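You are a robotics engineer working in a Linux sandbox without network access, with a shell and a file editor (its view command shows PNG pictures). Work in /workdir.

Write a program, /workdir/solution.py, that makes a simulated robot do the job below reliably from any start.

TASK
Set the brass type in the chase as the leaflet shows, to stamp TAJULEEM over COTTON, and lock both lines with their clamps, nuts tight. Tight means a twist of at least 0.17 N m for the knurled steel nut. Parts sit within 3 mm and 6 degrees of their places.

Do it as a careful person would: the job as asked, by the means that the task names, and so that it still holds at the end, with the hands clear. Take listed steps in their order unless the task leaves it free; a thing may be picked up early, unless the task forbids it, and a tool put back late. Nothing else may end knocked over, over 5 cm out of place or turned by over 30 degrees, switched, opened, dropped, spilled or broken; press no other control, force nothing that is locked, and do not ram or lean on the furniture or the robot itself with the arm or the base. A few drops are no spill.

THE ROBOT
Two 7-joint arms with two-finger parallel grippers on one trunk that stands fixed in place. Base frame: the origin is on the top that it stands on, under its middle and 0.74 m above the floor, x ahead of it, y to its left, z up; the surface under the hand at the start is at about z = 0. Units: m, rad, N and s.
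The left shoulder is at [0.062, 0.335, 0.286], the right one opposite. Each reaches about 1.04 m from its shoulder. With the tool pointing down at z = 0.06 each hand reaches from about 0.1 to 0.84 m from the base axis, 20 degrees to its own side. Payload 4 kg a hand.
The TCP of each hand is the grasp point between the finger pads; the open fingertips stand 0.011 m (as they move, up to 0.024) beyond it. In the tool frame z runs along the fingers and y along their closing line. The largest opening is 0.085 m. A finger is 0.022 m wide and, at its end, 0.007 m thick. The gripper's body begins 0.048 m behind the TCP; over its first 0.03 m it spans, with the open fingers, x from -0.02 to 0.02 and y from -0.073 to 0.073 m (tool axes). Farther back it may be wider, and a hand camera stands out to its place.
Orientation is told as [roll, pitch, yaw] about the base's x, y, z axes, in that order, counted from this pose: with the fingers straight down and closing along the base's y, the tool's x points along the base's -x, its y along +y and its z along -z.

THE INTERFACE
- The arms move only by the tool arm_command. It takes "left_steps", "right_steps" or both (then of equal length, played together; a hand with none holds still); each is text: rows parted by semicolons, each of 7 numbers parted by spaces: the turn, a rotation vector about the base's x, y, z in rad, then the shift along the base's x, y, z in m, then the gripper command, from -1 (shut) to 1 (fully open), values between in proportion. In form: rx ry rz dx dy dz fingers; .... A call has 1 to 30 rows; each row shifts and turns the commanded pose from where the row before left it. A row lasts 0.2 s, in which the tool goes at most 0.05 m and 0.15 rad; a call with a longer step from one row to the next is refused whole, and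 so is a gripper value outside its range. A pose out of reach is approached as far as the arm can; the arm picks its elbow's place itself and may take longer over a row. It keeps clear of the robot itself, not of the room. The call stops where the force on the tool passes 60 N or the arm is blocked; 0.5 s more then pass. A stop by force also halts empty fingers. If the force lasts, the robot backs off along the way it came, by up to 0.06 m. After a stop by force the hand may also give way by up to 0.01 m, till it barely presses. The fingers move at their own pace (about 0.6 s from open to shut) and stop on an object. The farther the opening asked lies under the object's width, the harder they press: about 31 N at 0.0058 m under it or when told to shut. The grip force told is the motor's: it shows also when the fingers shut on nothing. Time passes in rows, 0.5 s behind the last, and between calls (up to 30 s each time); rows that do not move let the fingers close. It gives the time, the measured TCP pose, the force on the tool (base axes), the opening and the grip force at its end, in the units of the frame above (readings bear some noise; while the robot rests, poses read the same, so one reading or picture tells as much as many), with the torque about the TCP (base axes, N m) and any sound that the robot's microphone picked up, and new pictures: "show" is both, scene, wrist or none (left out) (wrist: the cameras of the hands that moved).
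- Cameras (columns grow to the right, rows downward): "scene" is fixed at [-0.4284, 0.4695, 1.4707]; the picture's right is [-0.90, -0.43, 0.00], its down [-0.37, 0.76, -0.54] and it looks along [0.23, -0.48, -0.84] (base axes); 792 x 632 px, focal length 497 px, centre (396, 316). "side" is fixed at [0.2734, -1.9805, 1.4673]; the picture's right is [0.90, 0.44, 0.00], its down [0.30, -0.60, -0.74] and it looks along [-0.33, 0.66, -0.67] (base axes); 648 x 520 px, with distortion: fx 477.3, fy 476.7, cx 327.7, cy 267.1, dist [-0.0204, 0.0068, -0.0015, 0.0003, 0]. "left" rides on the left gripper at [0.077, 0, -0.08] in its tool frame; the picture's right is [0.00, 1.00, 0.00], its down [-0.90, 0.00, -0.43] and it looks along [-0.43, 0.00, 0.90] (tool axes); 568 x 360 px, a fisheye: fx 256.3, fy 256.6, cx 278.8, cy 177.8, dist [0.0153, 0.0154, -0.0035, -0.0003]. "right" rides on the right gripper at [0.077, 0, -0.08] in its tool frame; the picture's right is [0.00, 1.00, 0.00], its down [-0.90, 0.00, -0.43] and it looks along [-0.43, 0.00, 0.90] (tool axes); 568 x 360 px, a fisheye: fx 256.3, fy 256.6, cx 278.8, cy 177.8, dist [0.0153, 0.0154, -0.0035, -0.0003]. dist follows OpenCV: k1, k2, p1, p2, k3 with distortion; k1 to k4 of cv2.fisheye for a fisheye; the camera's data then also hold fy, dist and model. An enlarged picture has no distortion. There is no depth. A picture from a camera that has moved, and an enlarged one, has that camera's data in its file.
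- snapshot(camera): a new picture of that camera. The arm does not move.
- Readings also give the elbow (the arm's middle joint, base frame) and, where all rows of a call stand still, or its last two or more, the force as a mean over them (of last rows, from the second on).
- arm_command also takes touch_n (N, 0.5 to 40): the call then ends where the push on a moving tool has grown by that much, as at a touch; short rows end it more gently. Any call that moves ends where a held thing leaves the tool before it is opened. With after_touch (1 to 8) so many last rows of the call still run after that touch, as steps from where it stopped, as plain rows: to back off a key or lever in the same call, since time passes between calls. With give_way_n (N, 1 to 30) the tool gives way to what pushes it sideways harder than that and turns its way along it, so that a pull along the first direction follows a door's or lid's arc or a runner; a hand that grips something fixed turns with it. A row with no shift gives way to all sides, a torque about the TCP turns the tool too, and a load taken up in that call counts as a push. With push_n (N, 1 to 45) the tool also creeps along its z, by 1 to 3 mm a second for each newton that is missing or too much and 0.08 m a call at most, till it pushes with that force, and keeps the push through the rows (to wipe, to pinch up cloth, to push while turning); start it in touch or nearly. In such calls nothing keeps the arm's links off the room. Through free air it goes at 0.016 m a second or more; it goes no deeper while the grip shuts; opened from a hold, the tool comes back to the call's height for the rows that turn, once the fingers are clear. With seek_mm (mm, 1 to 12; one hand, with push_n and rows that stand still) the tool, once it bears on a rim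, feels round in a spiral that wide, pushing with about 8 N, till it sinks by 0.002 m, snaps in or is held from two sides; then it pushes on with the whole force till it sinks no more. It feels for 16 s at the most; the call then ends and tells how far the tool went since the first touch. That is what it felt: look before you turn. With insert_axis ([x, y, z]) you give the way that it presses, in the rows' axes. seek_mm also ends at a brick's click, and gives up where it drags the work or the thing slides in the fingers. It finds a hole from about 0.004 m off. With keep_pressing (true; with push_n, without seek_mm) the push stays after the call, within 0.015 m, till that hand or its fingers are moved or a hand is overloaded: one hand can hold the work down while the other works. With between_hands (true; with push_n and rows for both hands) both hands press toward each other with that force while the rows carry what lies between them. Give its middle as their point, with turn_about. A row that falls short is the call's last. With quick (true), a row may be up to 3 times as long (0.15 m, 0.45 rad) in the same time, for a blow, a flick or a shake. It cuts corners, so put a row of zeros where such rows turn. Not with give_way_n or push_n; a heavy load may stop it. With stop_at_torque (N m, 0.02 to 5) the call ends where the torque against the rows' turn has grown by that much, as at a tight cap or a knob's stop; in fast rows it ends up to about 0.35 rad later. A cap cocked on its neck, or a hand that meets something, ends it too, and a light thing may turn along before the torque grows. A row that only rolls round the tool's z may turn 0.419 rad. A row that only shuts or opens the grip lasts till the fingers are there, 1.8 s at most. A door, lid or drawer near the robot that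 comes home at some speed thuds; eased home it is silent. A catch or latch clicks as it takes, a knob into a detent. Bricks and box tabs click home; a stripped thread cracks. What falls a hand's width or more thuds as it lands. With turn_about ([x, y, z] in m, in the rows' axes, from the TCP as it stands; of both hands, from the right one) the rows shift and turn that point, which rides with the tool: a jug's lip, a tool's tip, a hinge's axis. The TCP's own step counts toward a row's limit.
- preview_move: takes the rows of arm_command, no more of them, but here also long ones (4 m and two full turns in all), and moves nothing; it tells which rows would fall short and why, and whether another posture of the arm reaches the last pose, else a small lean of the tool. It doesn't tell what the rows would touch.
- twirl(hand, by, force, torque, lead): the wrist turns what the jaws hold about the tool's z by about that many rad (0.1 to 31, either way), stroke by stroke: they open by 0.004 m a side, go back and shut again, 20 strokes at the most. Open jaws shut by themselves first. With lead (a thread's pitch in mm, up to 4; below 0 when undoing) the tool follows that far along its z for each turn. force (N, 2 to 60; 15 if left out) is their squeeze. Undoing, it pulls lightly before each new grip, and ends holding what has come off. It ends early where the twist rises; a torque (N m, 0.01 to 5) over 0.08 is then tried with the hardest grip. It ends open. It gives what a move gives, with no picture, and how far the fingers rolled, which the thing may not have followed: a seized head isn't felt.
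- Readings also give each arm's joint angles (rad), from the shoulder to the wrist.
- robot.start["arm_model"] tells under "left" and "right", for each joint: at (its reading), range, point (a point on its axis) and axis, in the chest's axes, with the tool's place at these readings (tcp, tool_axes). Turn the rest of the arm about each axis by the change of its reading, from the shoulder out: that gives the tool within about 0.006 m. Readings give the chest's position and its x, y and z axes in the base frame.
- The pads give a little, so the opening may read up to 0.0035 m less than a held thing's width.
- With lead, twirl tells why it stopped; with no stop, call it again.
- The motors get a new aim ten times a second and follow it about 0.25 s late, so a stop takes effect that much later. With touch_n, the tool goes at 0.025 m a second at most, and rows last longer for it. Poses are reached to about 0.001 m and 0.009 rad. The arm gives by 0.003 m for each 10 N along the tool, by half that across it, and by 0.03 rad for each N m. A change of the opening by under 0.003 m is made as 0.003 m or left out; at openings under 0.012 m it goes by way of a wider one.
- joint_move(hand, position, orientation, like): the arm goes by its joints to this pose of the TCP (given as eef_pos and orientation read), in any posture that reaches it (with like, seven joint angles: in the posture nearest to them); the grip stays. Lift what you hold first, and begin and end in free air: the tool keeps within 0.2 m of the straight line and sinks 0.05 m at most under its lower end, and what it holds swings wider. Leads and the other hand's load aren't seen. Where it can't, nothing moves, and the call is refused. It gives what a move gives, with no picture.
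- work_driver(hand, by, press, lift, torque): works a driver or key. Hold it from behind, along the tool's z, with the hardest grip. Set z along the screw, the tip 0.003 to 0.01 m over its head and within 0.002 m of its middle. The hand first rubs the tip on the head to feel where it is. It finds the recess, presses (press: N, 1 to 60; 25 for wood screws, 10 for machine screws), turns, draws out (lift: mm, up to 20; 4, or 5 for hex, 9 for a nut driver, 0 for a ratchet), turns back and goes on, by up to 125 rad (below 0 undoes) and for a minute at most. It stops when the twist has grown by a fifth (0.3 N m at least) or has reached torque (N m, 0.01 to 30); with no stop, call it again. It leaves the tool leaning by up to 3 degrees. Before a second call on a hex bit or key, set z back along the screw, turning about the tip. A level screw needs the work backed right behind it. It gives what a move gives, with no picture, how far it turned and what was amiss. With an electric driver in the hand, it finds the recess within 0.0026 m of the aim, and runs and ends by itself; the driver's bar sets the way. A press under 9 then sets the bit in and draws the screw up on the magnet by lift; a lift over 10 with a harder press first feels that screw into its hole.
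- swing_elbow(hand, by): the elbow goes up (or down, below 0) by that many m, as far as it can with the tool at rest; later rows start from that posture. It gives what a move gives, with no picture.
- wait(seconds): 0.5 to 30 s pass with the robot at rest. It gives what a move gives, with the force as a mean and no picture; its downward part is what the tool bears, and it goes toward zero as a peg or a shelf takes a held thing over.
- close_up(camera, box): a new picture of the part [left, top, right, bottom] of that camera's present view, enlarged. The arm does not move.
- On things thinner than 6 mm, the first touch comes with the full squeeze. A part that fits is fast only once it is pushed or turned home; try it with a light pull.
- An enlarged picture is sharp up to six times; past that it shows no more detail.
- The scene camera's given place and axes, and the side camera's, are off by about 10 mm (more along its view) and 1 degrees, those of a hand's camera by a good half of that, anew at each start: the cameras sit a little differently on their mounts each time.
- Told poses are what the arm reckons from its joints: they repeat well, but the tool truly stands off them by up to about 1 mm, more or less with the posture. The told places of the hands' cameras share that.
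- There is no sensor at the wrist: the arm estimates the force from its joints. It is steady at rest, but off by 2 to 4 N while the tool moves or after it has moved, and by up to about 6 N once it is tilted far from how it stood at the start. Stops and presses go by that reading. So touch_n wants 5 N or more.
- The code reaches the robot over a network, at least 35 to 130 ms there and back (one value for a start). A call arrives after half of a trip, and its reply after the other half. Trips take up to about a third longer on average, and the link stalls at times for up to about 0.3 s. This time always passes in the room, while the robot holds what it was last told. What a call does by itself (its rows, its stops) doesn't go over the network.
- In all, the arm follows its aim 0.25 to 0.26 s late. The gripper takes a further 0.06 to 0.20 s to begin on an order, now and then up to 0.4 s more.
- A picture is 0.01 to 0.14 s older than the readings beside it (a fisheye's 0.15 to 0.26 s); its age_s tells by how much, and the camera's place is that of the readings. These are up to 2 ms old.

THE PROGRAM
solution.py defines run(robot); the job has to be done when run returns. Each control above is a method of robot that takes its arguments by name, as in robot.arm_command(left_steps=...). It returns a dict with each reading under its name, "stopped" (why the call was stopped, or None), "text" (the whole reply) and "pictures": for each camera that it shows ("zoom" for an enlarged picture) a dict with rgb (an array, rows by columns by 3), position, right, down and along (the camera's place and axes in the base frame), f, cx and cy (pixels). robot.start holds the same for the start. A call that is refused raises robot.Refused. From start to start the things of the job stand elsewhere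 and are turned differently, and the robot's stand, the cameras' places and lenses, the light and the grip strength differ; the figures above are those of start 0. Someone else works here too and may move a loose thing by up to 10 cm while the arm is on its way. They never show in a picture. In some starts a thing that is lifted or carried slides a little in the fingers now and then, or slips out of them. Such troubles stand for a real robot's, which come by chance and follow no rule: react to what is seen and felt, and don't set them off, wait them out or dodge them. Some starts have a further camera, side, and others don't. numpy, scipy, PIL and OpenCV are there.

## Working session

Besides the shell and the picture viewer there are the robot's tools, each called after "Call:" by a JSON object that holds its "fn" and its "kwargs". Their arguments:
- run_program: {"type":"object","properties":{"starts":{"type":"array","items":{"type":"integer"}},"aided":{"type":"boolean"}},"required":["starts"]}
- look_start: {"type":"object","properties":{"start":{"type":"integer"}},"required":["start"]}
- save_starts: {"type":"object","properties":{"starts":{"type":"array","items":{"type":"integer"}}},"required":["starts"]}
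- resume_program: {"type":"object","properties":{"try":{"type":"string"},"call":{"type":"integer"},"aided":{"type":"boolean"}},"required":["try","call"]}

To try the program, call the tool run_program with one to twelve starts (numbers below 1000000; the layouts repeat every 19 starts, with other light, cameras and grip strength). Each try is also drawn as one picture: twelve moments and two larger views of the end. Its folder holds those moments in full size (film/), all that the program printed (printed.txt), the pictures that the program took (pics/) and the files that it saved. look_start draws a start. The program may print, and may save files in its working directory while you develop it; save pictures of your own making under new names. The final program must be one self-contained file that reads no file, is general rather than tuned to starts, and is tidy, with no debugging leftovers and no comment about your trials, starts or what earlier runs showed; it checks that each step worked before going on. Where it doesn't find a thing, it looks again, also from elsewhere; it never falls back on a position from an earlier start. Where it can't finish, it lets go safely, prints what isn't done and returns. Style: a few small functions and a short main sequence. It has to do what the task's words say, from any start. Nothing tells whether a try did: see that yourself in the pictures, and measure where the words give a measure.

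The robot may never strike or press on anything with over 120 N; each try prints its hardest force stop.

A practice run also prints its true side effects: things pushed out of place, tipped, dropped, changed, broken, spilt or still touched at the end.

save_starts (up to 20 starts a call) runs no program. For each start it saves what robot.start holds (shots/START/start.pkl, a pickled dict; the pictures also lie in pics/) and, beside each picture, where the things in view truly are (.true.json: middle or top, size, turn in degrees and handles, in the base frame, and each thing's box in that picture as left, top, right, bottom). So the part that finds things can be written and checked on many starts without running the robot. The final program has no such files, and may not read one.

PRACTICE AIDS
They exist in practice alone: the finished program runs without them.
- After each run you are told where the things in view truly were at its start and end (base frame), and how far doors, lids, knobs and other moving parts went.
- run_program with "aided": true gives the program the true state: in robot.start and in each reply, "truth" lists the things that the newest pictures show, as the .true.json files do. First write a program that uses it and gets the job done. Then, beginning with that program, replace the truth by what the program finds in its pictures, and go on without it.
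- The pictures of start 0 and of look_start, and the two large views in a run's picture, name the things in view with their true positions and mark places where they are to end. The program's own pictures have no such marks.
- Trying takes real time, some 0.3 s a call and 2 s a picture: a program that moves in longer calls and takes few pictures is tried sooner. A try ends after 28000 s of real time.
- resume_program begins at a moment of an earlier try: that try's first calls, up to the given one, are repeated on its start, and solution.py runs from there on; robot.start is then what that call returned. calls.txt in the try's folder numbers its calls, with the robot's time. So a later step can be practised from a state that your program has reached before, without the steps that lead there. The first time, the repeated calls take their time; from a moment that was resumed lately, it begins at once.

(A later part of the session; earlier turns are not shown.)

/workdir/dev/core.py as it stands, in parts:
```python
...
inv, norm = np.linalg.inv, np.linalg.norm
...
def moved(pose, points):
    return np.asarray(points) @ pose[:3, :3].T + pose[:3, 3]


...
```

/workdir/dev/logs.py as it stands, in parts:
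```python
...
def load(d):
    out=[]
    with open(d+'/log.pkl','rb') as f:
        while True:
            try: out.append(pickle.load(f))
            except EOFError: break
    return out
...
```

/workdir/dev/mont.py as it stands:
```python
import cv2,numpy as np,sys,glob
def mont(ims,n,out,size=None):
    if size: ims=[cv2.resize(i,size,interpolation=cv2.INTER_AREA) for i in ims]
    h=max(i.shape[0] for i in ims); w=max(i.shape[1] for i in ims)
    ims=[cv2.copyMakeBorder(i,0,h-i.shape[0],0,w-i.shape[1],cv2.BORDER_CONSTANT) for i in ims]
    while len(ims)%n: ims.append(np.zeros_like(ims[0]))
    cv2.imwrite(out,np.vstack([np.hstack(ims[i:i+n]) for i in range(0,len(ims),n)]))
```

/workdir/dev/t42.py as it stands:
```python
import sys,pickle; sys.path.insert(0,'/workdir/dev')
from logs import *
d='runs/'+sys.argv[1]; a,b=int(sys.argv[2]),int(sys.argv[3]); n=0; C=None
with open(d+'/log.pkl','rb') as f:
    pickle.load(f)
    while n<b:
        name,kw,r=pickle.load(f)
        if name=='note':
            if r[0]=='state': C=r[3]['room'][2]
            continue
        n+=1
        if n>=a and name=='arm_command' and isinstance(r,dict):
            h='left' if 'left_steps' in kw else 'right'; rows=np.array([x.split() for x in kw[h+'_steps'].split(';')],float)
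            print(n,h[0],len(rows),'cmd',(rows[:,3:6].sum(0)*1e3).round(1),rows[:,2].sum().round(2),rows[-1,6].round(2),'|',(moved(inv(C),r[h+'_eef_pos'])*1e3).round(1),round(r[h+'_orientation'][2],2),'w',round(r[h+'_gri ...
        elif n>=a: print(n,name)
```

```bash
cd /workdir && cat src/e_parts.py src/e_qfallen.py
```

```text
# ---------------------------------------------------------------- finding the parts

BENCH_TOP = 1 * MM
SURE = 0.6    # least score of a fit that is believed
# How far a fit may shift and turn a part, along and about the part's own axes.
LOOSE = np.array([3 * MM, 3 * MM, 3 * MM, 0.2, 0.2, 0.2])
SLIGHT = np.array([2 * MM, 2 * MM, 2 * MM, 0.004, 0.004, 0.004])
GRIPPED = np.array([2 * MM, 1 * MM, 3 * MM, 0.01, 0.2, 0.01])


class Part:
    """A shape at a pose, known by one of its faces."""

    def __init__(self, face, pose, score=0.0, views=()):
        self.face, self.shape, self.name = face, face.shape, face.shape.name
        self.pose, self.score, self.views, self.fallen = pose, score, list(views), False

    @property
    def middle(self):
        return moved(self.pose, self.shape.middle)

    def rank(self):
        """A letter that reads well comes before a plain patch, and one that reads badly after it."""
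        return -self.score - (self.score - 0.76) * self.face.lettered

    def at(self, pose):
        return Part(self.face, pose)


def outside(parts, points, margin=0.0):
    return ~np.any([within(moved(inv(part.pose), points), part.shape.blocks, margin) for part in parts], axis=0)


def match(face, view, plane, reach, turns=1):
    """The best place and turn, on a plane, for a face's pattern in a picture."""
    pixel = face.PIXEL * MM
    room = face.half + round(reach / pixel)
    radius = int(norm(room)) + 1
    image = view.light if face.lettered else np.float32(view.material == face.shape.material)
    flat = cv2.GaussianBlur(view.at(image, plan_points(plane, radius * pixel, radius * pixel, pixel)), (0, 0), 0.8)
    found = []
    for angle in np.arange(turns) * 2 * np.pi / turns:
        turn = frame(turn=angle * EZ)
        warp = np.c_[turn[:2, :2], radius - turn[:2, :2] @ room]
        patch = cv2.warpAffine(flat, warp, 2 * room + 1, flags=cv2.INTER_LINEAR | cv2.WARP_INVERSE_MAP)
        inner = np.s_[face.half[1]:-face.half[1], face.half[0]:-face.half[0]]
        mean, square = (cv2.blur(values, 2 * face.half + 1)[inner] for values in (patch, patch ** 2))
        scores = cv2.matchTemplate(patch, face.pattern, cv2.TM_CCORR) / np.sqrt(square - mean ** 2 + 0.01)
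        _, score, _, corner = cv2.minMaxLoc(scores)
        found.append((score, angle, *(corner + face.half - room) * pixel))
    score, angle, x, y = max(found)
    return Part(face, plane @ frame(turn=angle * EZ) @ frame([x, y, 0]) @ inv(face.pose), score)


def guesses(view, point, faces, reach):
    """Which of some faces a patch, seen from above at a point, may be: the likeliest first."""
    found = [match(face, view, frame(view.on_level(point, face.height + 4 * MM)), reach, turns=60) for face in faces]
    return sorted(found, key=Part.rank)


def spot(view, middle, radius, wanted, covers):
    """The parts that show in a picture from above round a point, other than the covered ones."""
    points = plan_points(frame([*middle[:2], 0.018]), radius, radius, MM / 2)
    shown, found = view.material.copy(), []
    for part in covers:
        corners = moved(part.pose, part.shape.corners + 2 * MM * np.sign(part.shape.corners - part.shape.middle))
        hull = cv2.fillConvexPoly(np.zeros_like(shown), cv2.convexHull(np.int32(view.pixels(corners))), 1)
        shown[(hull > 0) & ((shown == STEEL) | (shown == part.shape.material))] = UNSEEN
    materials = sampled(shown, view.pixels(points), cv2.INTER_NEAREST)
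    for material, faces in wanted.items():
        mask = cv2.morphologyEx(np.uint8(materials == material), cv2.MORPH_OPEN, np.ones((3, 3)))
        mask = cv2.morphologyEx(mask, cv2.MORPH_CLOSE, np.ones((5, 5)))
        _, _, sizes, centres = cv2.connectedComponentsWithStats(mask)
        for size, (column, row) in zip(sizes[1:], np.int32(centres[1:])):
            if 150 < size[4] < 8000 and max(size[2:4]) < 150:
                found.append(guesses(view, points[row, column], faces, 12 * MM)[0])
    return distinct([part for part in found if part.rank() < -0.65])


def distinct(parts):
    """Keeps the best of the sightings of each thing."""
    kept = []
    for part in sorted(parts, key=Part.rank):
        if all(norm((part.middle - other.middle)[:2]) > 16 * MM for other in kept):
            kept.append(part)
    return kept


def fitted(part, views, spread=LOOSE, covers=(), on_bench=True, shake=0.8 * MM):
    """The part moved so that its edges meet those in the views, and rated by how well they do."""
    shape, face = part.shape, part.face
    centre = part.pose @ frame(shape.middle)

    def placed(x, view):
        shift = np.r_[0, 0, 0, x[6:]].reshape(-1, 3)[views.index(view)]
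        return frame(shift) @ centre @ frame(x[:3], x[3:6]) @ frame(-shape.middle)

    spread = np.r_[spread, np.full(3 * len(views) - 3, shake)]
    x = align(shape, views, placed, spread, (1.5, 1.5, 1, 1, 0.6, 0.6, 0.4, 0.3, 0.25), covers)
    poses = [placed(x, view) for view in views]
    edges = np.mean([edge_share(view, pose, shape, covers) for view, pose in zip(views, poses)])
    patterns = [match(face, view, pose @ face.pose, MM / 2).score for view, pose in zip(views, poses)
                if (face.lettered or on_bench) and faces_camera(pose @ face.pose, view)]
    score = (edges + max(patterns, default=edges - 0.2)) / 2 if face.lettered or on_bench else edges
    return Part(face, poses[0], score, views)


def faces_camera(plane, view):
    sight = (view.pose - plane)[:3, 3]
    return plane[:3, 2] @ sight > 0.3 * norm(sight)


def settled(part):
    """A part that is nearly flat on the bench is taken to be quite so."""
    up = part.pose[2, :3]
    axis = np.round(up)
    if up @ axis < 0.992 or abs(norm(axis) - 1) > 0.1:
        return part
    pose = frame(turn=np.cross(part.pose[:3, :3] @ axis, EZ)) @ part.pose
    pose[:3, 3] += part.middle - moved(pose, part.shape.middle)
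    gap = moved(pose, part.shape.corners)[:, 2].min() - BENCH_TOP
    if gap < 4 * MM:
        top = moved(pose, part.face.pose[:3, 3])
        part.pose = frame(part.views[0].on_level(top, top[2] - gap) - top) @ pose
    return part


def identify(views, point, faces):
    """The part that two close pictures show at a point; the first is taken from above."""
    found = guesses(views[0], point, faces, 12 * MM)
    tried = []
    for guess in found[:6]:
        if guess.score > 0.5 and guess.rank() < found[0].rank() + 0.15:
            top = guess.pose @ guess.face.pose
            heights = guess.face.height + np.arange(1, 26, 2) * MM
            planes = [frame(views[0].on_level(top[:3, 3], z), turn_of(top)) for z in heights]
            best = np.argmax([match(guess.face, views[1], plane, MM).score for plane in planes])
            for k in {best} if guess.shape.material == BRASS else {best, 0, 4}:
                tried.append(settled(fitted(Part(guess.face, planes[k] @ inv(guess.face.pose)), views)))
    return max(tried, key=lambda part: part.score, default=None)


def sides(block):
    """The planes of a fallen sort's four upright sides."""
    for angle in np.arange(4) * np.pi / 2:
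        side = frame(turn=angle * EZ)
        out = np.abs(side[:3, 0]) @ block.shape.size / 2 + 0.7 * MM
        yield block.pose @ side @ frame([out, 0, block.shape.high[2] - 8 * MM], np.pi / 2 * EY)


def read_sides(block, view, faces):
    """The sort that a block is, if a picture shows its letter on one side."""
    found = [match(face, view, plane, 7 * MM, turns=4)
             for plane in sides(block) if faces_camera(plane, view) for face in faces if face.lettered]
    found = [part for part in sorted(found, key=Part.rank)[:5] if part.score > 0.55]
    tried = [fitted(fitted(part, [view]), block.views + [view]) for part in found]
    return max([settled(part) for part in tried if part.score > SURE], key=lambda part: part.score, default=None)


# ---------------------------------------------------------------- finding a part that lies any way up

BINS = 12    # directions of edges that are told apart


def edge_maps(image):
    """For each direction, how plainly an edge runs that way near each point; at half the picture's size."""
    dx, dy = (cv2.Sobel(image, -1, *order).reshape(*image.shape[:2], -1) / 8 for order in [(1, 0), (0, 1)])
    xx, xy, yy = (cv2.GaussianBlur((a * b).sum(-1), (0, 0), 0.8) for a, b in [(dx, dx), (dx, dy), (dy, dy)])
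    maps = [((s * s * xx - 2 * s * c * xy + c * c * yy) / (xx + yy + 5e-5)) ** 8
            for c, s in np.float32(circle(0, 0, 1, 2 * BINS)[:BINS])]
    return np.array([cv2.GaussianBlur(cv2.dilate(values, np.ones((3, 3))), (0, 0), 1)[::2, ::2] for values in maps])


def edge_pixels(view, pose, shape, seen):
    """Where some of a shape's edge points show, and the edge's run at each."""
    points = moved(pose, shape.points[seen])
    pixels = view.pixels(points)
    return pixels, view.pixels(points + MM * shape.tangents[seen] @ pose[:3, :3].T) - pixels


def bin_of(angles):
    return np.int32(np.round(angles * BINS / np.pi)) % BINS


def new_edges(view, known):
    """Edge maps of a picture, with the edges of the known parts toned down."""
    drawing = np.zeros(view.image.shape[:2], np.uint8)
    for part in known:
        seen = showing(view, part.pose, part.shape, [other for other in known if other is not part])
        pixels, runs = edge_pixels(view, part.pose, part.shape, seen)
        lines = np.stack([pixels - part.shape.step / 2 * runs, pixels + part.shape.step / 2 * runs], 1)
        cv2.polylines(drawing, np.int32(16 * lines), False, 255, 1, cv2.LINE_AA, 4)
    return edge_maps(view.image) * (1 - 0.75 * edge_maps(cv2.GaussianBlur(drawing / np.float32(255), (0, 0), 0.8)))


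def outlook_turns(shape, count=340):
    """Turns that show a shape from every side that makes a difference."""
    heights, angles = 1 - (2 * np.arange(count) + 1) / count, np.arange(count) * 2.39996
    sights = np.c_[np.sqrt(1 - heights ** 2)[:, None] * np.c_[np.cos(angles), np.sin(angles)], heights]
    firsts = np.argmax([sights @ pose[:3, :3] @ [0.8, 0.5, 0.3] for pose in shape.alike], axis=0) == 0
    turns = [Rotation.align_vectors([EZ], [sight])[0].as_rotvec() for sight in sights[firsts]]
    return [frame(turn=turn) @ frame(-shape.middle) for turn in turns]


def map_cells(view, maps, points):
    """The columns and the rows of a view's edge maps at which points show."""
    return np.moveaxis(np.clip(np.int32(view.pixels(points) / 2 + 0.5), 0, np.subtract(maps.shape[:0:-1], 1)), -1, 0)


def outline_matches(view, maps, shape, area):
    """Poses, with the middle at one of the area's points, in which the shape's edges meet new ones in one picture."""
    depth, (columns, rows) = np.median(moved(inv(view.pose), area)[:, 2]), map_cells(view, maps, area)
    scale = view.picture['f'] / depth / 2
    edge = int(0.6 * scale * norm(shape.size)) + 3
    levels = np.pad(np.uint8(4.5 * maps), [(0, 0), (edge, edge), (edge, edge)])[:, rows.min():, columns.min():]
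    rows, columns = rows - rows.min(), columns - columns.min()
    windows = np.lib.stride_tricks.sliding_window_view(levels, (rows.max() + 1, columns.max() + 1), (1, 2))
    found = []
    for turn in outlook_turns(shape):
        seen = np.flatnonzero(~crosses(moved(inv(turn), -depth * EZ), shape.points, shape.core))
        seen = seen[np.linspace(0, len(seen) - 1, 48).astype(int)]
        points, runs = moved(turn, shape.points[seen]), shape.tangents[seen] @ turn[:2, :3].T
        offsets = scale * (points[:, 0] + 1j * points[:, 1]) * depth / (depth + points[:, 2])
        for angle in np.arange(4 * BINS) * np.pi / (2 * BINS):
            at = offsets * np.exp(1j * angle) + (edge + 0.5) * (1 + 1j)
            bins = bin_of(np.arctan2(runs[:, 1], runs[:, 0]) + angle)
            sums = windows[bins, np.int32(at.imag), np.int32(at.real)].sum(0, dtype=np.uint8)[rows, columns]
            found.append((int(sums.max()), sums.argmax(), angle, turn))
    for _, index, angle, turn in sorted(found, key=lambda item: -item[0])[:200]:
        ray = moved(inv(view.pose), area[index])
        yield view.pose @ frame(ray, np.cross(EZ, ray / norm(ray))) @ frame(turn=angle * EZ) @ turn


def edge_support(views, maps, shape, pose, shifts):
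    """How much of the shape's edges lie on new edges in the pictures, for each of some shifts of its pose."""
    shares = []
    for view, values in zip(views, maps):
        seen = showing(view, pose, shape)
        runs = edge_pixels(view, pose, shape, seen)[1]
        columns, rows = map_cells(view, values, moved(pose, shape.points[seen]) + shifts[:, None])
        shares.append(values[bin_of(np.arctan2(runs[:, 1], runs[:, 0])), rows, columns].sum(1) / (seen.sum() + 10))
    return np.mean(shares, axis=0)


def has_room(shape, views, known, pose, shifts):
    """For each shift of a pose: whether the shape is clear of the known parts and no bench shows through it."""
    points = moved(pose, shape.inside) + shifts[:, None]
    apart = np.mean(outside(known, points) & (points[..., 2] > 0), axis=-1) > 0.92
    return apart & np.all([np.mean(view.material_at(points) == BENCH, axis=-1) < 0.8 for view in views], axis=0)


def locate(shape, views, known, area):
    """The likeliest pose of a shape that lies over an area, among known parts, from pictures of several sides."""
    maps = [new_edges(view, known) for view in views]

    def rated(pose, shifts):
        support = edge_support(views, maps, shape, pose, shifts) * has_room(shape, views, known, pose, shifts)
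        return Part(shape.faces[0], frame(shifts[support.argmax()]) @ pose, support.max())

    tries = []
    for view, values in zip(views, maps):
        for pose in outline_matches(view, values, shape, area):
            middle = moved(pose, shape.middle)
            tries.append(rated(pose, np.array([view.on_level(middle, z) - middle for z in np.arange(6, 46, 1.5) * MM])))
    parts = [fitted(part, views, covers=known, on_bench=False, shake=0.2 * MM) for part in sorted(tries, key=Part.rank)[:20]]
    for part in parts:
        part.score = (part.score + rated(part.pose, np.zeros((1, 3))).score) / 2
    return min(parts, key=Part.rank)
```

```bash
cd /workdir && python3 dev/t42.py 045_start17 946 1115 | cut -c1-200 | awk 'NR<45 || /arm/ || 1' | grep -v " 8 cmd \[ *-\?0\. *-\?0\. *-\?0\. *\]" | head -120
```

```text
946 r 1 cmd [0. 0. 0.] 0.0 -0.21 | [-75.  -23.8  49.8] 2.62 w 33.3 [ 0.  2. -2.] 0.02  
947 r 1 cmd [-0.5 -0.5 -3.3] 0.0 -0.21 | [-74.3 -24.5  46.6] 2.62 w 33.3 [ 1.  2. -1.] 0.01  
948 r 30 cmd [0. 0. 0.] 4.0 -0.21 | [-74.2 -24.5  46.7] 0.34 w 33.3 [ 1.  2. -1.] -0.13  
949 r 4 cmd [0. 0. 0.] 0.4 -0.21 | [-74.  -24.   46.6] 0.74 w 33.3 [ 0.  2. -2.] -0.2  
950 r 1 cmd [0. 0. 0.] 0.0 -1.0 | [-74.5 -24.4  46.7] 0.73 w 23.7 [ 0.  3. -2.] -0.18  
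951 r 30 cmd [ 0.   0.  -1.5] -4.0 -1.0 | [-74.9 -24.   45.6] 3.02 w 23.1 [-2.  3.  4.] -0.17  
952 r 1 cmd [0. 0. 0.] 0.0 -1.0 | [-74.9 -24.   45.6] 3.01 w 23.1 [-2.  3.  4.] -0.18  
953 r 2 cmd [0. 0. 0.] -0.07 -1.0 | [-74.8 -24.   45.6] 2.94 w 23.1 [-1.  2.  4.] -0.01  
954 r 2 cmd [0. 0. 0.] -0.07 -1.0 | [-74.8 -24.   45.6] 2.87 w 23.1 [-3.  2.  3.] 0.08  
955 r 2 cmd [0. 0. 0.] -0.07 -1.0 | [-74.7 -24.   45.6] 2.81 w 23.1 [-2.  2.  3.] -0.02  
956 r 2 cmd [0. 0. 0.] -0.07 -1.0 | [-74.7 -24.   45.6] 2.73 w 23.1 [-1.  1.  3.] 0.01  
957 r 2 cmd [0. 0. 0.] -0.07 -1.0 | [-74.6 -24.   45.6] 2.66 w 23.1 [-1.  2.  3.] 0.02  
958 r 2 cmd [0. 0. 0.] -0.07 -1.0 | [-74.7 -24.   45.6] 2.59 w 23.1 [-1.  2.  3.] -0.05  
959 r 2 cmd [0. 0. 0.] -0.07 -1.0 | [-74.6 -24.   45.6] 2.52 w 23.1 [-1.  2.  4.] -0.12  
960 r 2 cmd [0. 0. 0.] -0.07 -1.0 | [-74.6 -24.1  45.6] 2.45 w 23.1 [-2.  1.  3.] -0.03  
961 r 2 cmd [0. 0. 0.] -0.07 -1.0 | [-74.5 -23.9  45.5] 2.38 w 23.1 [-0.  3.  2.] -0.01  
962 r 2 cmd [0. 0. 0.] -0.07 -1.0 | [-74.5 -23.9  45.5] 2.31 w 23.1 [0. 4. 2.] -0.08  
963 r 1 cmd [0. 0. 0.] 0.0 -0.22 | [-74.3 -24.   45.4] 2.31 w 33.3 [-0.  3. -2.] -0.04  
964 r 1 cmd [0.  0.  1.6] 0.0 -0.22 | [-74.5 -23.9  45.6] 2.31 w 33.3 [-0.  3. -2.] -0.05  
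965 r 30 cmd [0. 0. 0.] 3.94 -0.22 | [-74.7 -24.4  44.8] -0.02 w 33.3 [ 1.  2. -0.] 0.05  
966 r 6 cmd [0. 0. 0.] 0.66 -0.22 | [-74.5 -24.5  44.9] 0.63 w 33.3 [ 0.  2. -2.] 0.01  
967 r 1 cmd [0. 0. 0.] 0.0 -1.0 | [-74.6 -24.6  45. ] 0.63 w 23.9 [ 0.  3. -2.] 0.02  
968 r 30 cmd [ 0.   0.  -1.5] -4.0 -1.0 | [-74.9 -23.7  44.3] 2.91 w 23.9 [0. 2. 2.] 0.0  
969 r 1 cmd [0. 0. 0.] 0.0 -1.0 | [-74.9 -23.7  44.3] 2.91 w 23.9 [-0.  2.  2.] -0.01  
970 r 2 cmd [0. 0. 0.] -0.07 -1.0 | [-74.8 -23.7  44.3] 2.84 w 23.9 [-1.  2.  2.] -0.05  
971 r 2 cmd [0. 0. 0.] -0.07 -1.0 | [-74.8 -23.7  44.3] 2.77 w 23.9 [0. 3. 2.] 0.02  
972 r 2 cmd [0. 0. 0.] -0.07 -1.0 | [-74.7 -23.8  44.3] 2.7 w 23.9 [2. 2. 2.] 0.04  
973 r 2 cmd [0. 0. 0.] -0.07 -1.0 | [-74.7 -23.8  44.3] 2.63 w 23.9 [1. 3. 2.] -0.13  
974 r 2 cmd [0. 0. 0.] -0.07 -1.0 | [-74.7 -23.8  44.3] 2.56 w 23.9 [0. 2. 2.] 0.03  
975 r 2 cmd [0. 0. 0.] -0.07 -1.0 | [-74.7 -23.9  44.3] 2.49 w 23.9 [0. 3. 2.] -0.02  
976 r 2 cmd [0. 0. 0.] -0.07 -1.0 | [-74.6 -23.9  44.3] 2.42 w 23.9 [0. 3. 1.] 0.02  
977 r 2 cmd [0. 0. 0.] -0.07 -1.0 | [-74.6 -23.9  44.3] 2.35 w 23.9 [1. 2. 1.] 0.11  
978 r 2 cmd [0. 0. 0.] -0.07 -1.0 | [-74.6 -23.9  44.2] 2.28 w 23.9 [-0.  3.  2.] 0.18  
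979 r 2 cmd [0. 0. 0.] -0.07 -1.0 | [-74.6 -23.9  44.2] 2.21 w 23.9 [-1.  2.  3.] 0.1  
980 r 1 cmd [0. 0. 0.] 0.0 -0.2 | [-74.4 -23.9  44.2] 2.21 w 33.5 [ 0.  1. -1.] 0.17  
981 r 1 cmd [0.  0.  1.6] 0.0 -0.2 | [-74.5 -23.9  44.2] 2.22 w 33.5 [ 0.  1. -2.] 0.09  
982 r 30 cmd [0. 0. 0.] 4.03 -0.2 | [-74.7 -24.8  44.3] -0.04 w 33.5 [-1.  2. -1.] 0.1  
983 r 6 cmd [0. 0. 0.] 0.67 -0.2 | [-74.6 -24.2  43.6] 0.64 w 33.5 [-0.  2. -0.] -0.02  
984 r 1 cmd [0. 0. 0.] 0.0 -1.0 | [-74.8 -24.2  43.5] 0.64 w 23.1 [-0.  3. -0.] 0.01  
985 r 30 cmd [ 0.   0.  -1.5] -4.0 -1.0 | [-74.9 -24.2  42.7] 2.91 w 23.1 [-1.  0.  2.] 0.11  
986 r 1 cmd [0. 0. 0.] 0.0 -1.0 | [-74.9 -24.2  42.7] 2.91 w 23.1 [-1.  0.  2.] 0.08  
987 r 2 cmd [0. 0. 0.] -0.07 -1.0 | [-74.9 -24.2  42.7] 2.84 w 23.1 [-1. -0.  2.] 0.09  
988 r 2 cmd [0. 0. 0.] -0.07 -1.0 | [-74.8 -24.1  42.6] 2.77 w 23.1 [-1. -1.  3.] 0.2  
989 r 2 cmd [0. 0. 0.] -0.07 -1.0 | [-74.8 -24.1  42.6] 2.7 w 23.1 [-0. -1.  4.] 0.23  
990 r 2 cmd [0. 0. 0.] -0.07 -1.0 | [-74.8 -24.2  42.6] 2.63 w 23.1 [-1. -0.  4.] 0.15  
991 r 2 cmd [0. 0. 0.] -0.07 -1.0 | [-74.8 -24.2  42.6] 2.56 w 23.1 [ 0. -0.  4.] 0.1  
992 r 2 cmd [0. 0. 0.] -0.07 -1.0 | [-74.8 -24.2  42.6] 2.49 w 23.1 [-0.  0.  3.] -0.05  
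993 r 2 cmd [0. 0. 0.] -0.07 -1.0 | [-74.8 -24.2  42.6] 2.42 w 22.9 [-1.  0.  2.] 0.1  
994 r 2 cmd [0. 0. 0.] -0.07 -1.0 | [-74.9 -24.1  42.6] 2.35 w 22.9 [-1.  0.  3.] 0.11  
995 r 2 cmd [0. 0. 0.] -0.07 -1.0 | [-74.9 -24.1  42.6] 2.28 w 22.9 [-1.  0.  3.] 0.1  
996 r 2 cmd [0. 0. 0.] -0.07 -1.0 | [-74.8 -24.2  42.5] 2.21 w 22.9 [-1. -0.  3.] 0.03  
997 r 1 cmd [0. 0. 0.] 0.0 -0.23 | [-74.8 -24.2  42.5] 2.21 w 32.8 [-1.  1. -1.] 0.01  
998 r 1 cmd [0.  0.  1.6] 0.0 -0.23 | [-74.8 -24.   42.6] 2.21 w 32.8 [-0.  2. -0.] 0.03  
999 r 30 cmd [0. 0. 0.] 4.03 -0.23 | [-74.5 -24.6  42.5] -0.04 w 32.8 [-0.  2. -2.] 0.04  
1000 r 6 cmd [0. 0. 0.] 0.67 -0.23 | [-74.4 -24.4  42.5] 0.63 w 32.8 [ 0.  2. -2.] 0.2  
1001 r 1 cmd [0. 0. 0.] 0.0 -1.0 | [-74.5 -24.5  42.5] 0.63 w 23.9 [ 0.  2. -2.] 0.2  
1002 r 30 cmd [ 0.   0.  -1.5] -4.0 -1.0 | [-74.7 -23.6  41.9] 2.92 w 23.9 [0. 4. 2.] 0.13  
1003 r 1 cmd [0. 0. 0.] 0.0 -1.0 | [-74.7 -23.7  41.9] 2.92 w 23.9 [0. 4. 2.] 0.07  
1004 r 2 cmd [0. 0. 0.] -0.07 -1.0 | [-74.6 -23.7  41.9] 2.84 w 23.9 [1. 4. 2.] 0.12  
1005 r 2 cmd [0. 0. 0.] -0.07 -1.0 | [-74.6 -23.7  41.9] 2.77 w 23.9 [0. 4. 2.] 0.2  
1006 r 2 cmd [0. 0. 0.] -0.07 -1.0 | [-74.6 -23.7  41.9] 2.71 w 23.9 [0. 4. 2.] 0.25  
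1007 r 2 cmd [0. 0. 0.] -0.07 -1.0 | [-74.5 -23.7  41.9] 2.64 w 23.9 [0. 3. 1.] 0.18  
1008 r 2 cmd [0. 0. 0.] -0.07 -1.0 | [-74.4 -23.7  41.9] 2.56 w 23.9 [0. 4. 3.] 0.25  
1009 r 2 cmd [0. 0. 0.] -0.07 -1.0 | [-74.4 -23.7  41.9] 2.5 w 23.9 [0. 3. 2.] 0.32  
1010 r 2 cmd [0. 0. 0.] -0.07 -1.0 | [-74.4 -23.8  41.9] 2.42 w 23.9 [1. 3. 2.] 0.29  
1011 r 2 cmd [0. 0. 0.] -0.07 -1.0 | [-74.4 -23.8  41.9] 2.35 w 23.9 [1. 4. 2.] 0.39  
1012 r 2 cmd [0. 0. 0.] -0.07 -1.0 | [-74.3 -23.8  41.9] 2.28 w 23.9 [-0.  4.  2.] 0.32  
1013 r 2 cmd [0. 0. 0.] -0.07 -1.0 | [-74.3 -23.8  41.9] 2.22 w 23.9 [2. 4. 2.] 0.41  
1014 r 1 cmd [0. 0. 0.] 0.0 -0.2 | [-74.3 -23.7  42.2] 2.22 w 34.3 [ 0.  2. -2.] 0.1  
1015 r 1 cmd [0.  0.  1.6] 0.0 -0.2 | [-74.7 -24.2  41.2] 2.21 w 34.3 [ 0.  2. -2.] 0.23  
1016 r 30 cmd [0. 0. 0.] 4.03 -0.2 | [-74.6 -24.6  41.3] -0.04 w 34.3 [ 1.  1. -0.] -0.01  
1017 r 6 cmd [0. 0. 0.] 0.67 -0.2 | [-74.4 -24.3  41.2] 0.62 w 34.3 [-0.  3. -1.] 0.0  
1018 r 1 cmd [0. 0. 0.] 0.0 -1.0 | [-74.7 -24.3  42.1] 0.62 w 23.1 [1. 3. 2.] 0.11  
1019 r 30 cmd [ 0.   0.  -1.5] -4.0 -1.0 | [-74.9 -24.   41.8] 2.91 w 23.1 [-2.  1.  6.] 0.12  
1020 r 1 cmd [0. 0. 0.] 0.0 -1.0 | [-74.8 -24.   41.8] 2.91 w 23.1 [-2.  2.  5.] 0.1  
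1021 r 2 cmd [0. 0. 0.] -0.07 -1.0 | [-74.9 -24.   41.8] 2.84 w 22.9 [-2.  0.  6.] 0.09  
1022 r 2 cmd [0. 0. 0.] -0.07 -1.0 | [-74.8 -24.   41.8] 2.77 w 22.9 [-2.  1.  5.] 0.15  
1023 r 2 cmd [0. 0. 0.] -0.07 -1.0 | [-74.8 -24.   41.8] 2.7 w 22.9 [-0.  1.  5.] 0.08  
1024 r 2 cmd [0. 0. 0.] -0.07 -1.0 | [-74.8 -24.   41.8] 2.63 w 22.9 [-2. -0.  5.] 0.16  
1025 r 2 cmd [0. 0. 0.] -0.07 -1.0 | [-74.8 -24.   41.8] 2.56 w 22.9 [-0.  1.  5.] 0.06  
1026 r 2 cmd [0. 0. 0.] -0.07 -1.0 | [-74.7 -24.   41.8] 2.49 w 22.9 [-2. -1.  5.] 0.09  
1027 r 2 cmd [0. 0. 0.] -0.07 -1.0 | [-74.8 -24.1  41.8] 2.42 w 22.9 [-1. -1.  5.] -0.04  
1028 r 2 cmd [0. 0. 0.] -0.07 -1.0 | [-74.7 -24.   41.8] 2.35 w 22.9 [-2. -0.  6.] -0.03  
1029 r 2 cmd [0. 0. 0.] -0.07 -1.0 | [-74.7 -24.   41.8] 2.28 w 22.9 [-1.  0.  6.] -0.04  
1030 r 2 cmd [0. 0. 0.] -0.07 -1.0 | [-74.7 -24.   41.8] 2.21 w 22.9 [-2.  1.  6.] 0.1  
1031 r 1 cmd [0. 0. 0.] 0.0 -0.23 | [-74.6 -24.1  41.7] 2.21 w 32.8 [-0.  2. -2.] -0.06  
1032 r 1 cmd [0.  0.  1.6] 0.0 -0.23 | [-75.1 -23.7  41.3] 2.21 w 32.8 [-0.  2.  0.] -0.03  
1033 r 30 cmd [0. 0. 0.] 4.03 -0.23 | [-74.5 -25.1  41.3] -0.05 w 33.3 [-2.  1.  5.] -0.13  
1034 r 6 cmd [0. 0. 0.] 0.67 -0.23 | [-73.7 -25.5  41.1] 0.63 w 32.8 [-2.  0.  5.] -0.03  
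1035 r 1 cmd [0. 0. 0.] 0.0 -1.0 | [-74.1 -24.9  42. ] 0.62 w 23.9 [-2.  0.  5.] -0.11  
1036 r 30 cmd [ 0.   0.  -1.5] -4.0 -1.0 | [-74.8 -22.8  41.9] 2.92 w 23.9 [-1.  1.  8.] 0.03  
1037 r 1 cmd [0. 0. 0.] 0.0 -1.0 | [-74.8 -22.8  41.9] 2.92 w 23.9 [-1.  0.  9.] 0.03  
1038 r 2 cmd [0. 0. 0.] -0.07 -1.0 | [-74.7 -22.8  41.9] 2.85 w 23.9 [-0.  1.  9.] 0.03  
1039 r 2 cmd [0. 0. 0.] -0.07 -1.0 | [-74.6 -22.9  41.9] 2.77 w 23.9 [-1.  2. 10.] 0.15  
1040 r 2 cmd [0. 0. 0.] -0.07 -1.0 | [-74.5 -22.9  41.9] 2.71 w 23.9 [-1.  1.  9.] 0.12  
1041 r 2 cmd [0. 0. 0.] -0.07 -1.0 | [-74.5 -22.9  41.9] 2.63 w 23.9 [-1.  1.  9.] 0.17  
1042 r 2 cmd [0. 0. 0.] -0.07 -1.0 | [-74.4 -22.9  41.9] 2.56 w 23.9 [-1.  2.  9.] 0.14  
1043 r 2 cmd [0. 0. 0.] -0.07 -1.0 | [-74.3 -23.   41.9] 2.5 w 23.9 [-1. -1.  8.] 0.18  
1044 r 2 cmd [0. 0. 0.] -0.07 -1.0 | [-74.3 -23.   41.9] 2.43 w 23.9 [-1.  0.  9.] 0.17  
1045 r 2 cmd [0. 0. 0.] -0.07 -1.0 | [-74.1 -23.1  42.1] 2.35 w 23.9 [-1.  1.  8.] 0.21  
1046 r 2 cmd [0. 0. 0.] -0.07 -1.0 | [-74.  -23.1  42.1] 2.29 w 23.9 [-2.  0.  9.] 0.07  
1047 r 2 cmd [0. 0. 0.] -0.07 -1.0 | [-74.  -23.2  42.1] 2.21 w 23.9 [-2. -1. 10.] 0.02  
1048 r 1 cmd [0. 0. 0.] 0.0 -0.2 | [-73.8 -23.2  41.9] 2.22 w 33.5 [-1.  2. -1.] -0.06  
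1049 r 1 cmd [0.  0.  1.6] 0.0 -0.2 | [-74.6 -23.1  41.3] 2.21 w 34.1 [0. 0. 3.] 0.02  
1050 r 30 cmd [0. 0. 0.] 4.03 -0.2 | [-75.3 -25.8  41.2] -0.05 w 34.1 [-3.  1.  6.] -0.12  
1051 r 6 cmd [0. 0. 0.] 0.67 -0.2 | [-74.6 -25.8  41.3] 0.62 w 34.1 [-2. -0.  5.] -0.05  
1052 r 1 cmd [0. 0. 0.] 0.0 -1.0 | [-74.2 -24.4  42.1] 0.62 w 23.1 [-2. -1.  8.] -0.07  
1053 r 30 cmd [ 0.   0.  -1.5] -4.0 -1.0 | [-74.7 -23.4  42.1] 2.91 w 22.9 [-2. -1. 12.] 0.05  
1054 r 1 cmd [0. 0. 0.] 0.0 -1.0 | [-74.7 -23.4  42.1] 2.91 w 22.9 [-2. -1. 13.] 0.07  
1055 r 2 cmd [0. 0. 0.] -0.07 -1.0 | [-74.7 -23.4  42.1] 2.84 w 22.9 [-3. -1. 13.] 0.11  
1056 r 2 cmd [0. 0. 0.] -0.07 -1.0 | [-74.6 -23.4  42.1] 2.77 w 22.9 [-2.  0. 13.] 0.03  
1057 r 2 cmd [0. 0. 0.] -0.07 -1.0 | [-74.6 -23.4  42.1] 2.7 w 22.9 [-1. -0. 12.] 0.06  
1058 r 2 cmd [0. 0. 0.] -0.07 -1.0 | [-74.6 -23.4  42.1] 2.63 w 22.9 [-2. -0. 12.] -0.01  
1059 r 2 cmd [0. 0. 0.] -0.07 -1.0 | [-74.5 -23.4  42.1] 2.56 w 22.9 [-0. -0. 12.] 0.05  
1060 r 2 cmd [0. 0. 0.] -0.07 -1.0 | [-74.5 -23.5  42.1] 2.49 w 22.9 [-1. -1. 11.] 0.0  
1061 r 2 cmd [0. 0. 0.] -0.07 -1.0 | [-74.4 -23.5  42.1] 2.42 w 22.9 [-1. -1. 12.] 0.09  
1062 r 2 cmd [0. 0. 0.] -0.07 -1.0 | [-74.4 -23.5  42.1] 2.35 w 22.9 [-2. -1. 12.] 0.07  
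1063 r 2 cmd [0. 0. 0.] -0.07 -1.0 | [-74.4 -23.5  42.1] 2.28 w 22.9 [-2. -1. 13.] 0.06  
1064 r 2 cmd [0. 0. 0.] -0.07 -1.0 | [-74.4 -23.6  42.1] 2.21 w 22.9 [-2. -1. 12.] -0.06  
1065 r 1 cmd [0. 0. 0.] 0.0 -0.23 | [-74.2 -23.6  41.9] 2.21 w 32.8 [-1.  1. -2.] -0.09  
```

```bash
cd /workdir && cat dev/logs.py && cat > dev/t43.py <<'EOF'
import sys,pickle,glob; sys.path.insert(0,'/workdir/dev')
from logs import *
for run in sys.argv[1:]:
    d='runs/'+run; n=0; C=None; k=None; out=[]
    try: f=open(d+'/log.pkl','rb')
    except Exception: continue
    pickle.load(f); prev=None
    while True:
        try: name,kw,r=pickle.load(f)
        except Exception: break
        if name=='note':
            if r[0]=='state':
                C=r[3]['room'][2]; k=r[2]
                if out: print(run,h[0],' '.join(out[:22])); out=[]
            continue
        n+=1
        if k in (18,19) and name=='arm_command' and isinstance(r,dict):
            h='left' if 'left_steps' in kw else 'right'; rows=np.array([x.split() for x in kw[h+'_steps'].split(';')],float)
            p=moved(inv(C),r[h+'_eef_pos'])*1e3
            if len(rows)==1 and rows[0,6]==-1 and prev is not None and prev>-1 and p[2]<55 and abs(p[0]+74)<10: out.append('%.1f'%p[2])
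            prev=rows[-1,6]
        if n>1400: break
    if out: print(run,h[0],' '.join(out[:22]))
EOF
python3 dev/t43.py $(ls runs | grep -E "^04[05]")
```

```text
import pickle,cv2,types,numpy as np,sys,glob,os
sys.path.insert(0,'/workdir/dev')
from mont import mont
import core
from core import *
def load(d):
    out=[]
    with open(d+'/log.pkl','rb') as f:
        while True:
            try: out.append(pickle.load(f))
            except EOFError: break
    return out
def dec(p): return {**p,'rgb':cv2.imdecode(p['rgb'],-1)} if p['rgb'].ndim<3 else p
def replay(d):
    """returns arms, list of (tag, view), notes"""
    L=load(d); s=L[0][2]; s['pictures']={c:dec(p) for c,p in s['pictures'].items()}
    rb=types.SimpleNamespace(start=s); arms={h:Arm(rb,h) for h in('left','right')}
    views=[['start',View(arms[h],s['pictures'][h])] for h in arms]; notes=[]
    for n,(name,kw,r) in enumerate(L[1:]):
        if name=='note':
            notes.append(r)
            if isinstance(r[0],str) and views[-1][0] is None: views[-1][0]=r[0]; views[-1][1].note=r
        elif isinstance(r,dict):
            if 'left_eef_pos' in r:
                for a in arms.values(): a.read(r)
            if name in('close_up','snapshot') and kw['camera'] in arms:
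                v=View(arms[kw['camera']],dec(list(r['pictures'].values())[0])); v.truth=r.get('truth'); views.append([None,v])
    return arms,views,notes
def bgr(v): return v.picture['rgb'][:,:,::-1].copy()
def resumed_views(d,first=0,last=10**9):
    """views of a run with state notes, numbered by call; arms get their calibration"""
    L=load(d); st=[r for n,k,r in L if n=='note' and r[0]=='state'][0]; s=st[3]['start']
    s['pictures']={c:{**p,'rgb':np.zeros(p['rgb'],np.uint8)} for c,p in s['pictures'].items()}
    room=Room(types.SimpleNamespace(start=s)); room.middle,room.leaflet,room.chase=st[3]['room']
    arms={a.name:a for a in room.arms}
    for a,v in zip(room.arms,st[3]['arms']): a.__dict__.update(v)
    n=st[1]-[i for i,x in enumerate(x for x in L[1:] if x[0]!='note' or x[2] is st) if x[2] is st][0]; V={}
    for name,kw,r in L[1:]:
        if name=='note': continue
        n+=1
        if not isinstance(r,dict): continue
        if 'left_eef_pos' in r:
            for a in arms.values(): a.read(r)
        if name in('close_up','snapshot') and first<=n<=last: V[n]=View(arms[kw['camera']],dec(list(r['pictures'].values())[0])); V[n].truth=r.get('truth')
    return room,V
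def sheet(V,cols=4,size=(320,320),out='/workdir/m1.png'):
    ims=[]
    for n,v in V.items():
        im=cv2.resize(bgr(v) if hasattr(v,'picture') else v,size,interpolation=cv2.INTER_AREA); cv2.putText(im,str(n),(4,18),0,.6,(0,255,255),2); ims.append(im)
    mont(ims,cols,out)
def overlay(v,shape,pose,im=None,col=(0,0,255)):
    im=bgr(v) if im is None else im
    for p in v.pixels(moved(pose,shape.points[showing(v,pose,shape)])): cv2.circle(im,tuple(np.int32(np.round(p))),2,col,-1)
    return im
040_start57 l 47.6 46.7 44.7 43.6 42.7 42.2 42.3 42.2 41.9 41.9
040_start57 l 47.9 46.4 45.8 44.2 43.3 42.1 42.3 41.9 42.0 41.8
040_start59 l 47.0 45.9 45.0 44.0 42.4 41.9 41.4 41.8 41.6 41.5
040_start59 r 47.5 46.6 44.7 43.6 42.2 41.6 41.9 41.8 41.6 41.7
040_start63 r 47.6 46.5 44.6 43.8 42.3 42.4 42.2 42.4 42.2 42.3
040_start63 r 47.2 46.3 44.3 42.7 42.3 42.2 42.4 42.2 42.2 42.2
040_start64 l 47.8 46.6 45.4 44.6 43.2 42.4 42.1 42.2 41.9 42.2
040_start64 l 47.6 46.4 45.0 43.6 42.7 41.9 42.2 42.0 42.1 41.9 42.0
040_start65 l 47.6 46.6 45.2 43.9 42.1 42.4 42.3 42.1 42.2 42.1
040_start65 r 47.7 45.4 44.1 43.1
040_start66 l 47.9 46.5 45.2 44.5 42.7 42.0 41.6 41.8 41.4 41.4
040_start66 l 47.8 46.4 45.4 44.1 43.0 42.1 42.0 41.9 41.9 41.7
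045_start13 r 48.3 47.1 45.8 44.4 43.1 42.5 42.0 42.1 42.1 42.1
045_start13 r 48.0 46.3 44.9 44.2 42.1 41.9 42.0 41.9 42.1 42.0
045_start14 l 47.2 45.8 44.2 43.2 42.7 43.0 42.7 42.6 42.6 42.4 42.7
045_start14 l 47.0 45.7 44.5 42.9 42.7 42.7 42.6 42.7 42.7 42.8
045_start16 l 48.0 47.2 45.6 44.4 43.1 42.1 41.0 41.3 41.2 41.1
045_start16 r 51.6 47.0 45.5 43.9 42.2 42.0 42.2 42.0 42.0 42.1 41.8
045_start17 r 47.1 46.0 44.1 42.5 42.5 42.1 42.2 42.0 42.2 41.9
045_start17 r 46.7 45.0 43.5 42.5 42.1 42.0 42.1 42.2 42.1 42.0 45.8 46.8 45.5
045_start18 r 48.0 46.1 44.7 43.0 42.2 42.1 42.0 41.9 42.1 42.0
045_start18 r 47.4 45.9 44.6 43.3 42.0 42.0 42.0
045_start34 r 48.3 46.6 45.0 44.6 43.1 42.3 41.3 41.4 41.3 40.6
045_start34 l 47.1 46.2 44.6 43.2 42.3 42.2 42.3 42.4 42.4 42.2
```

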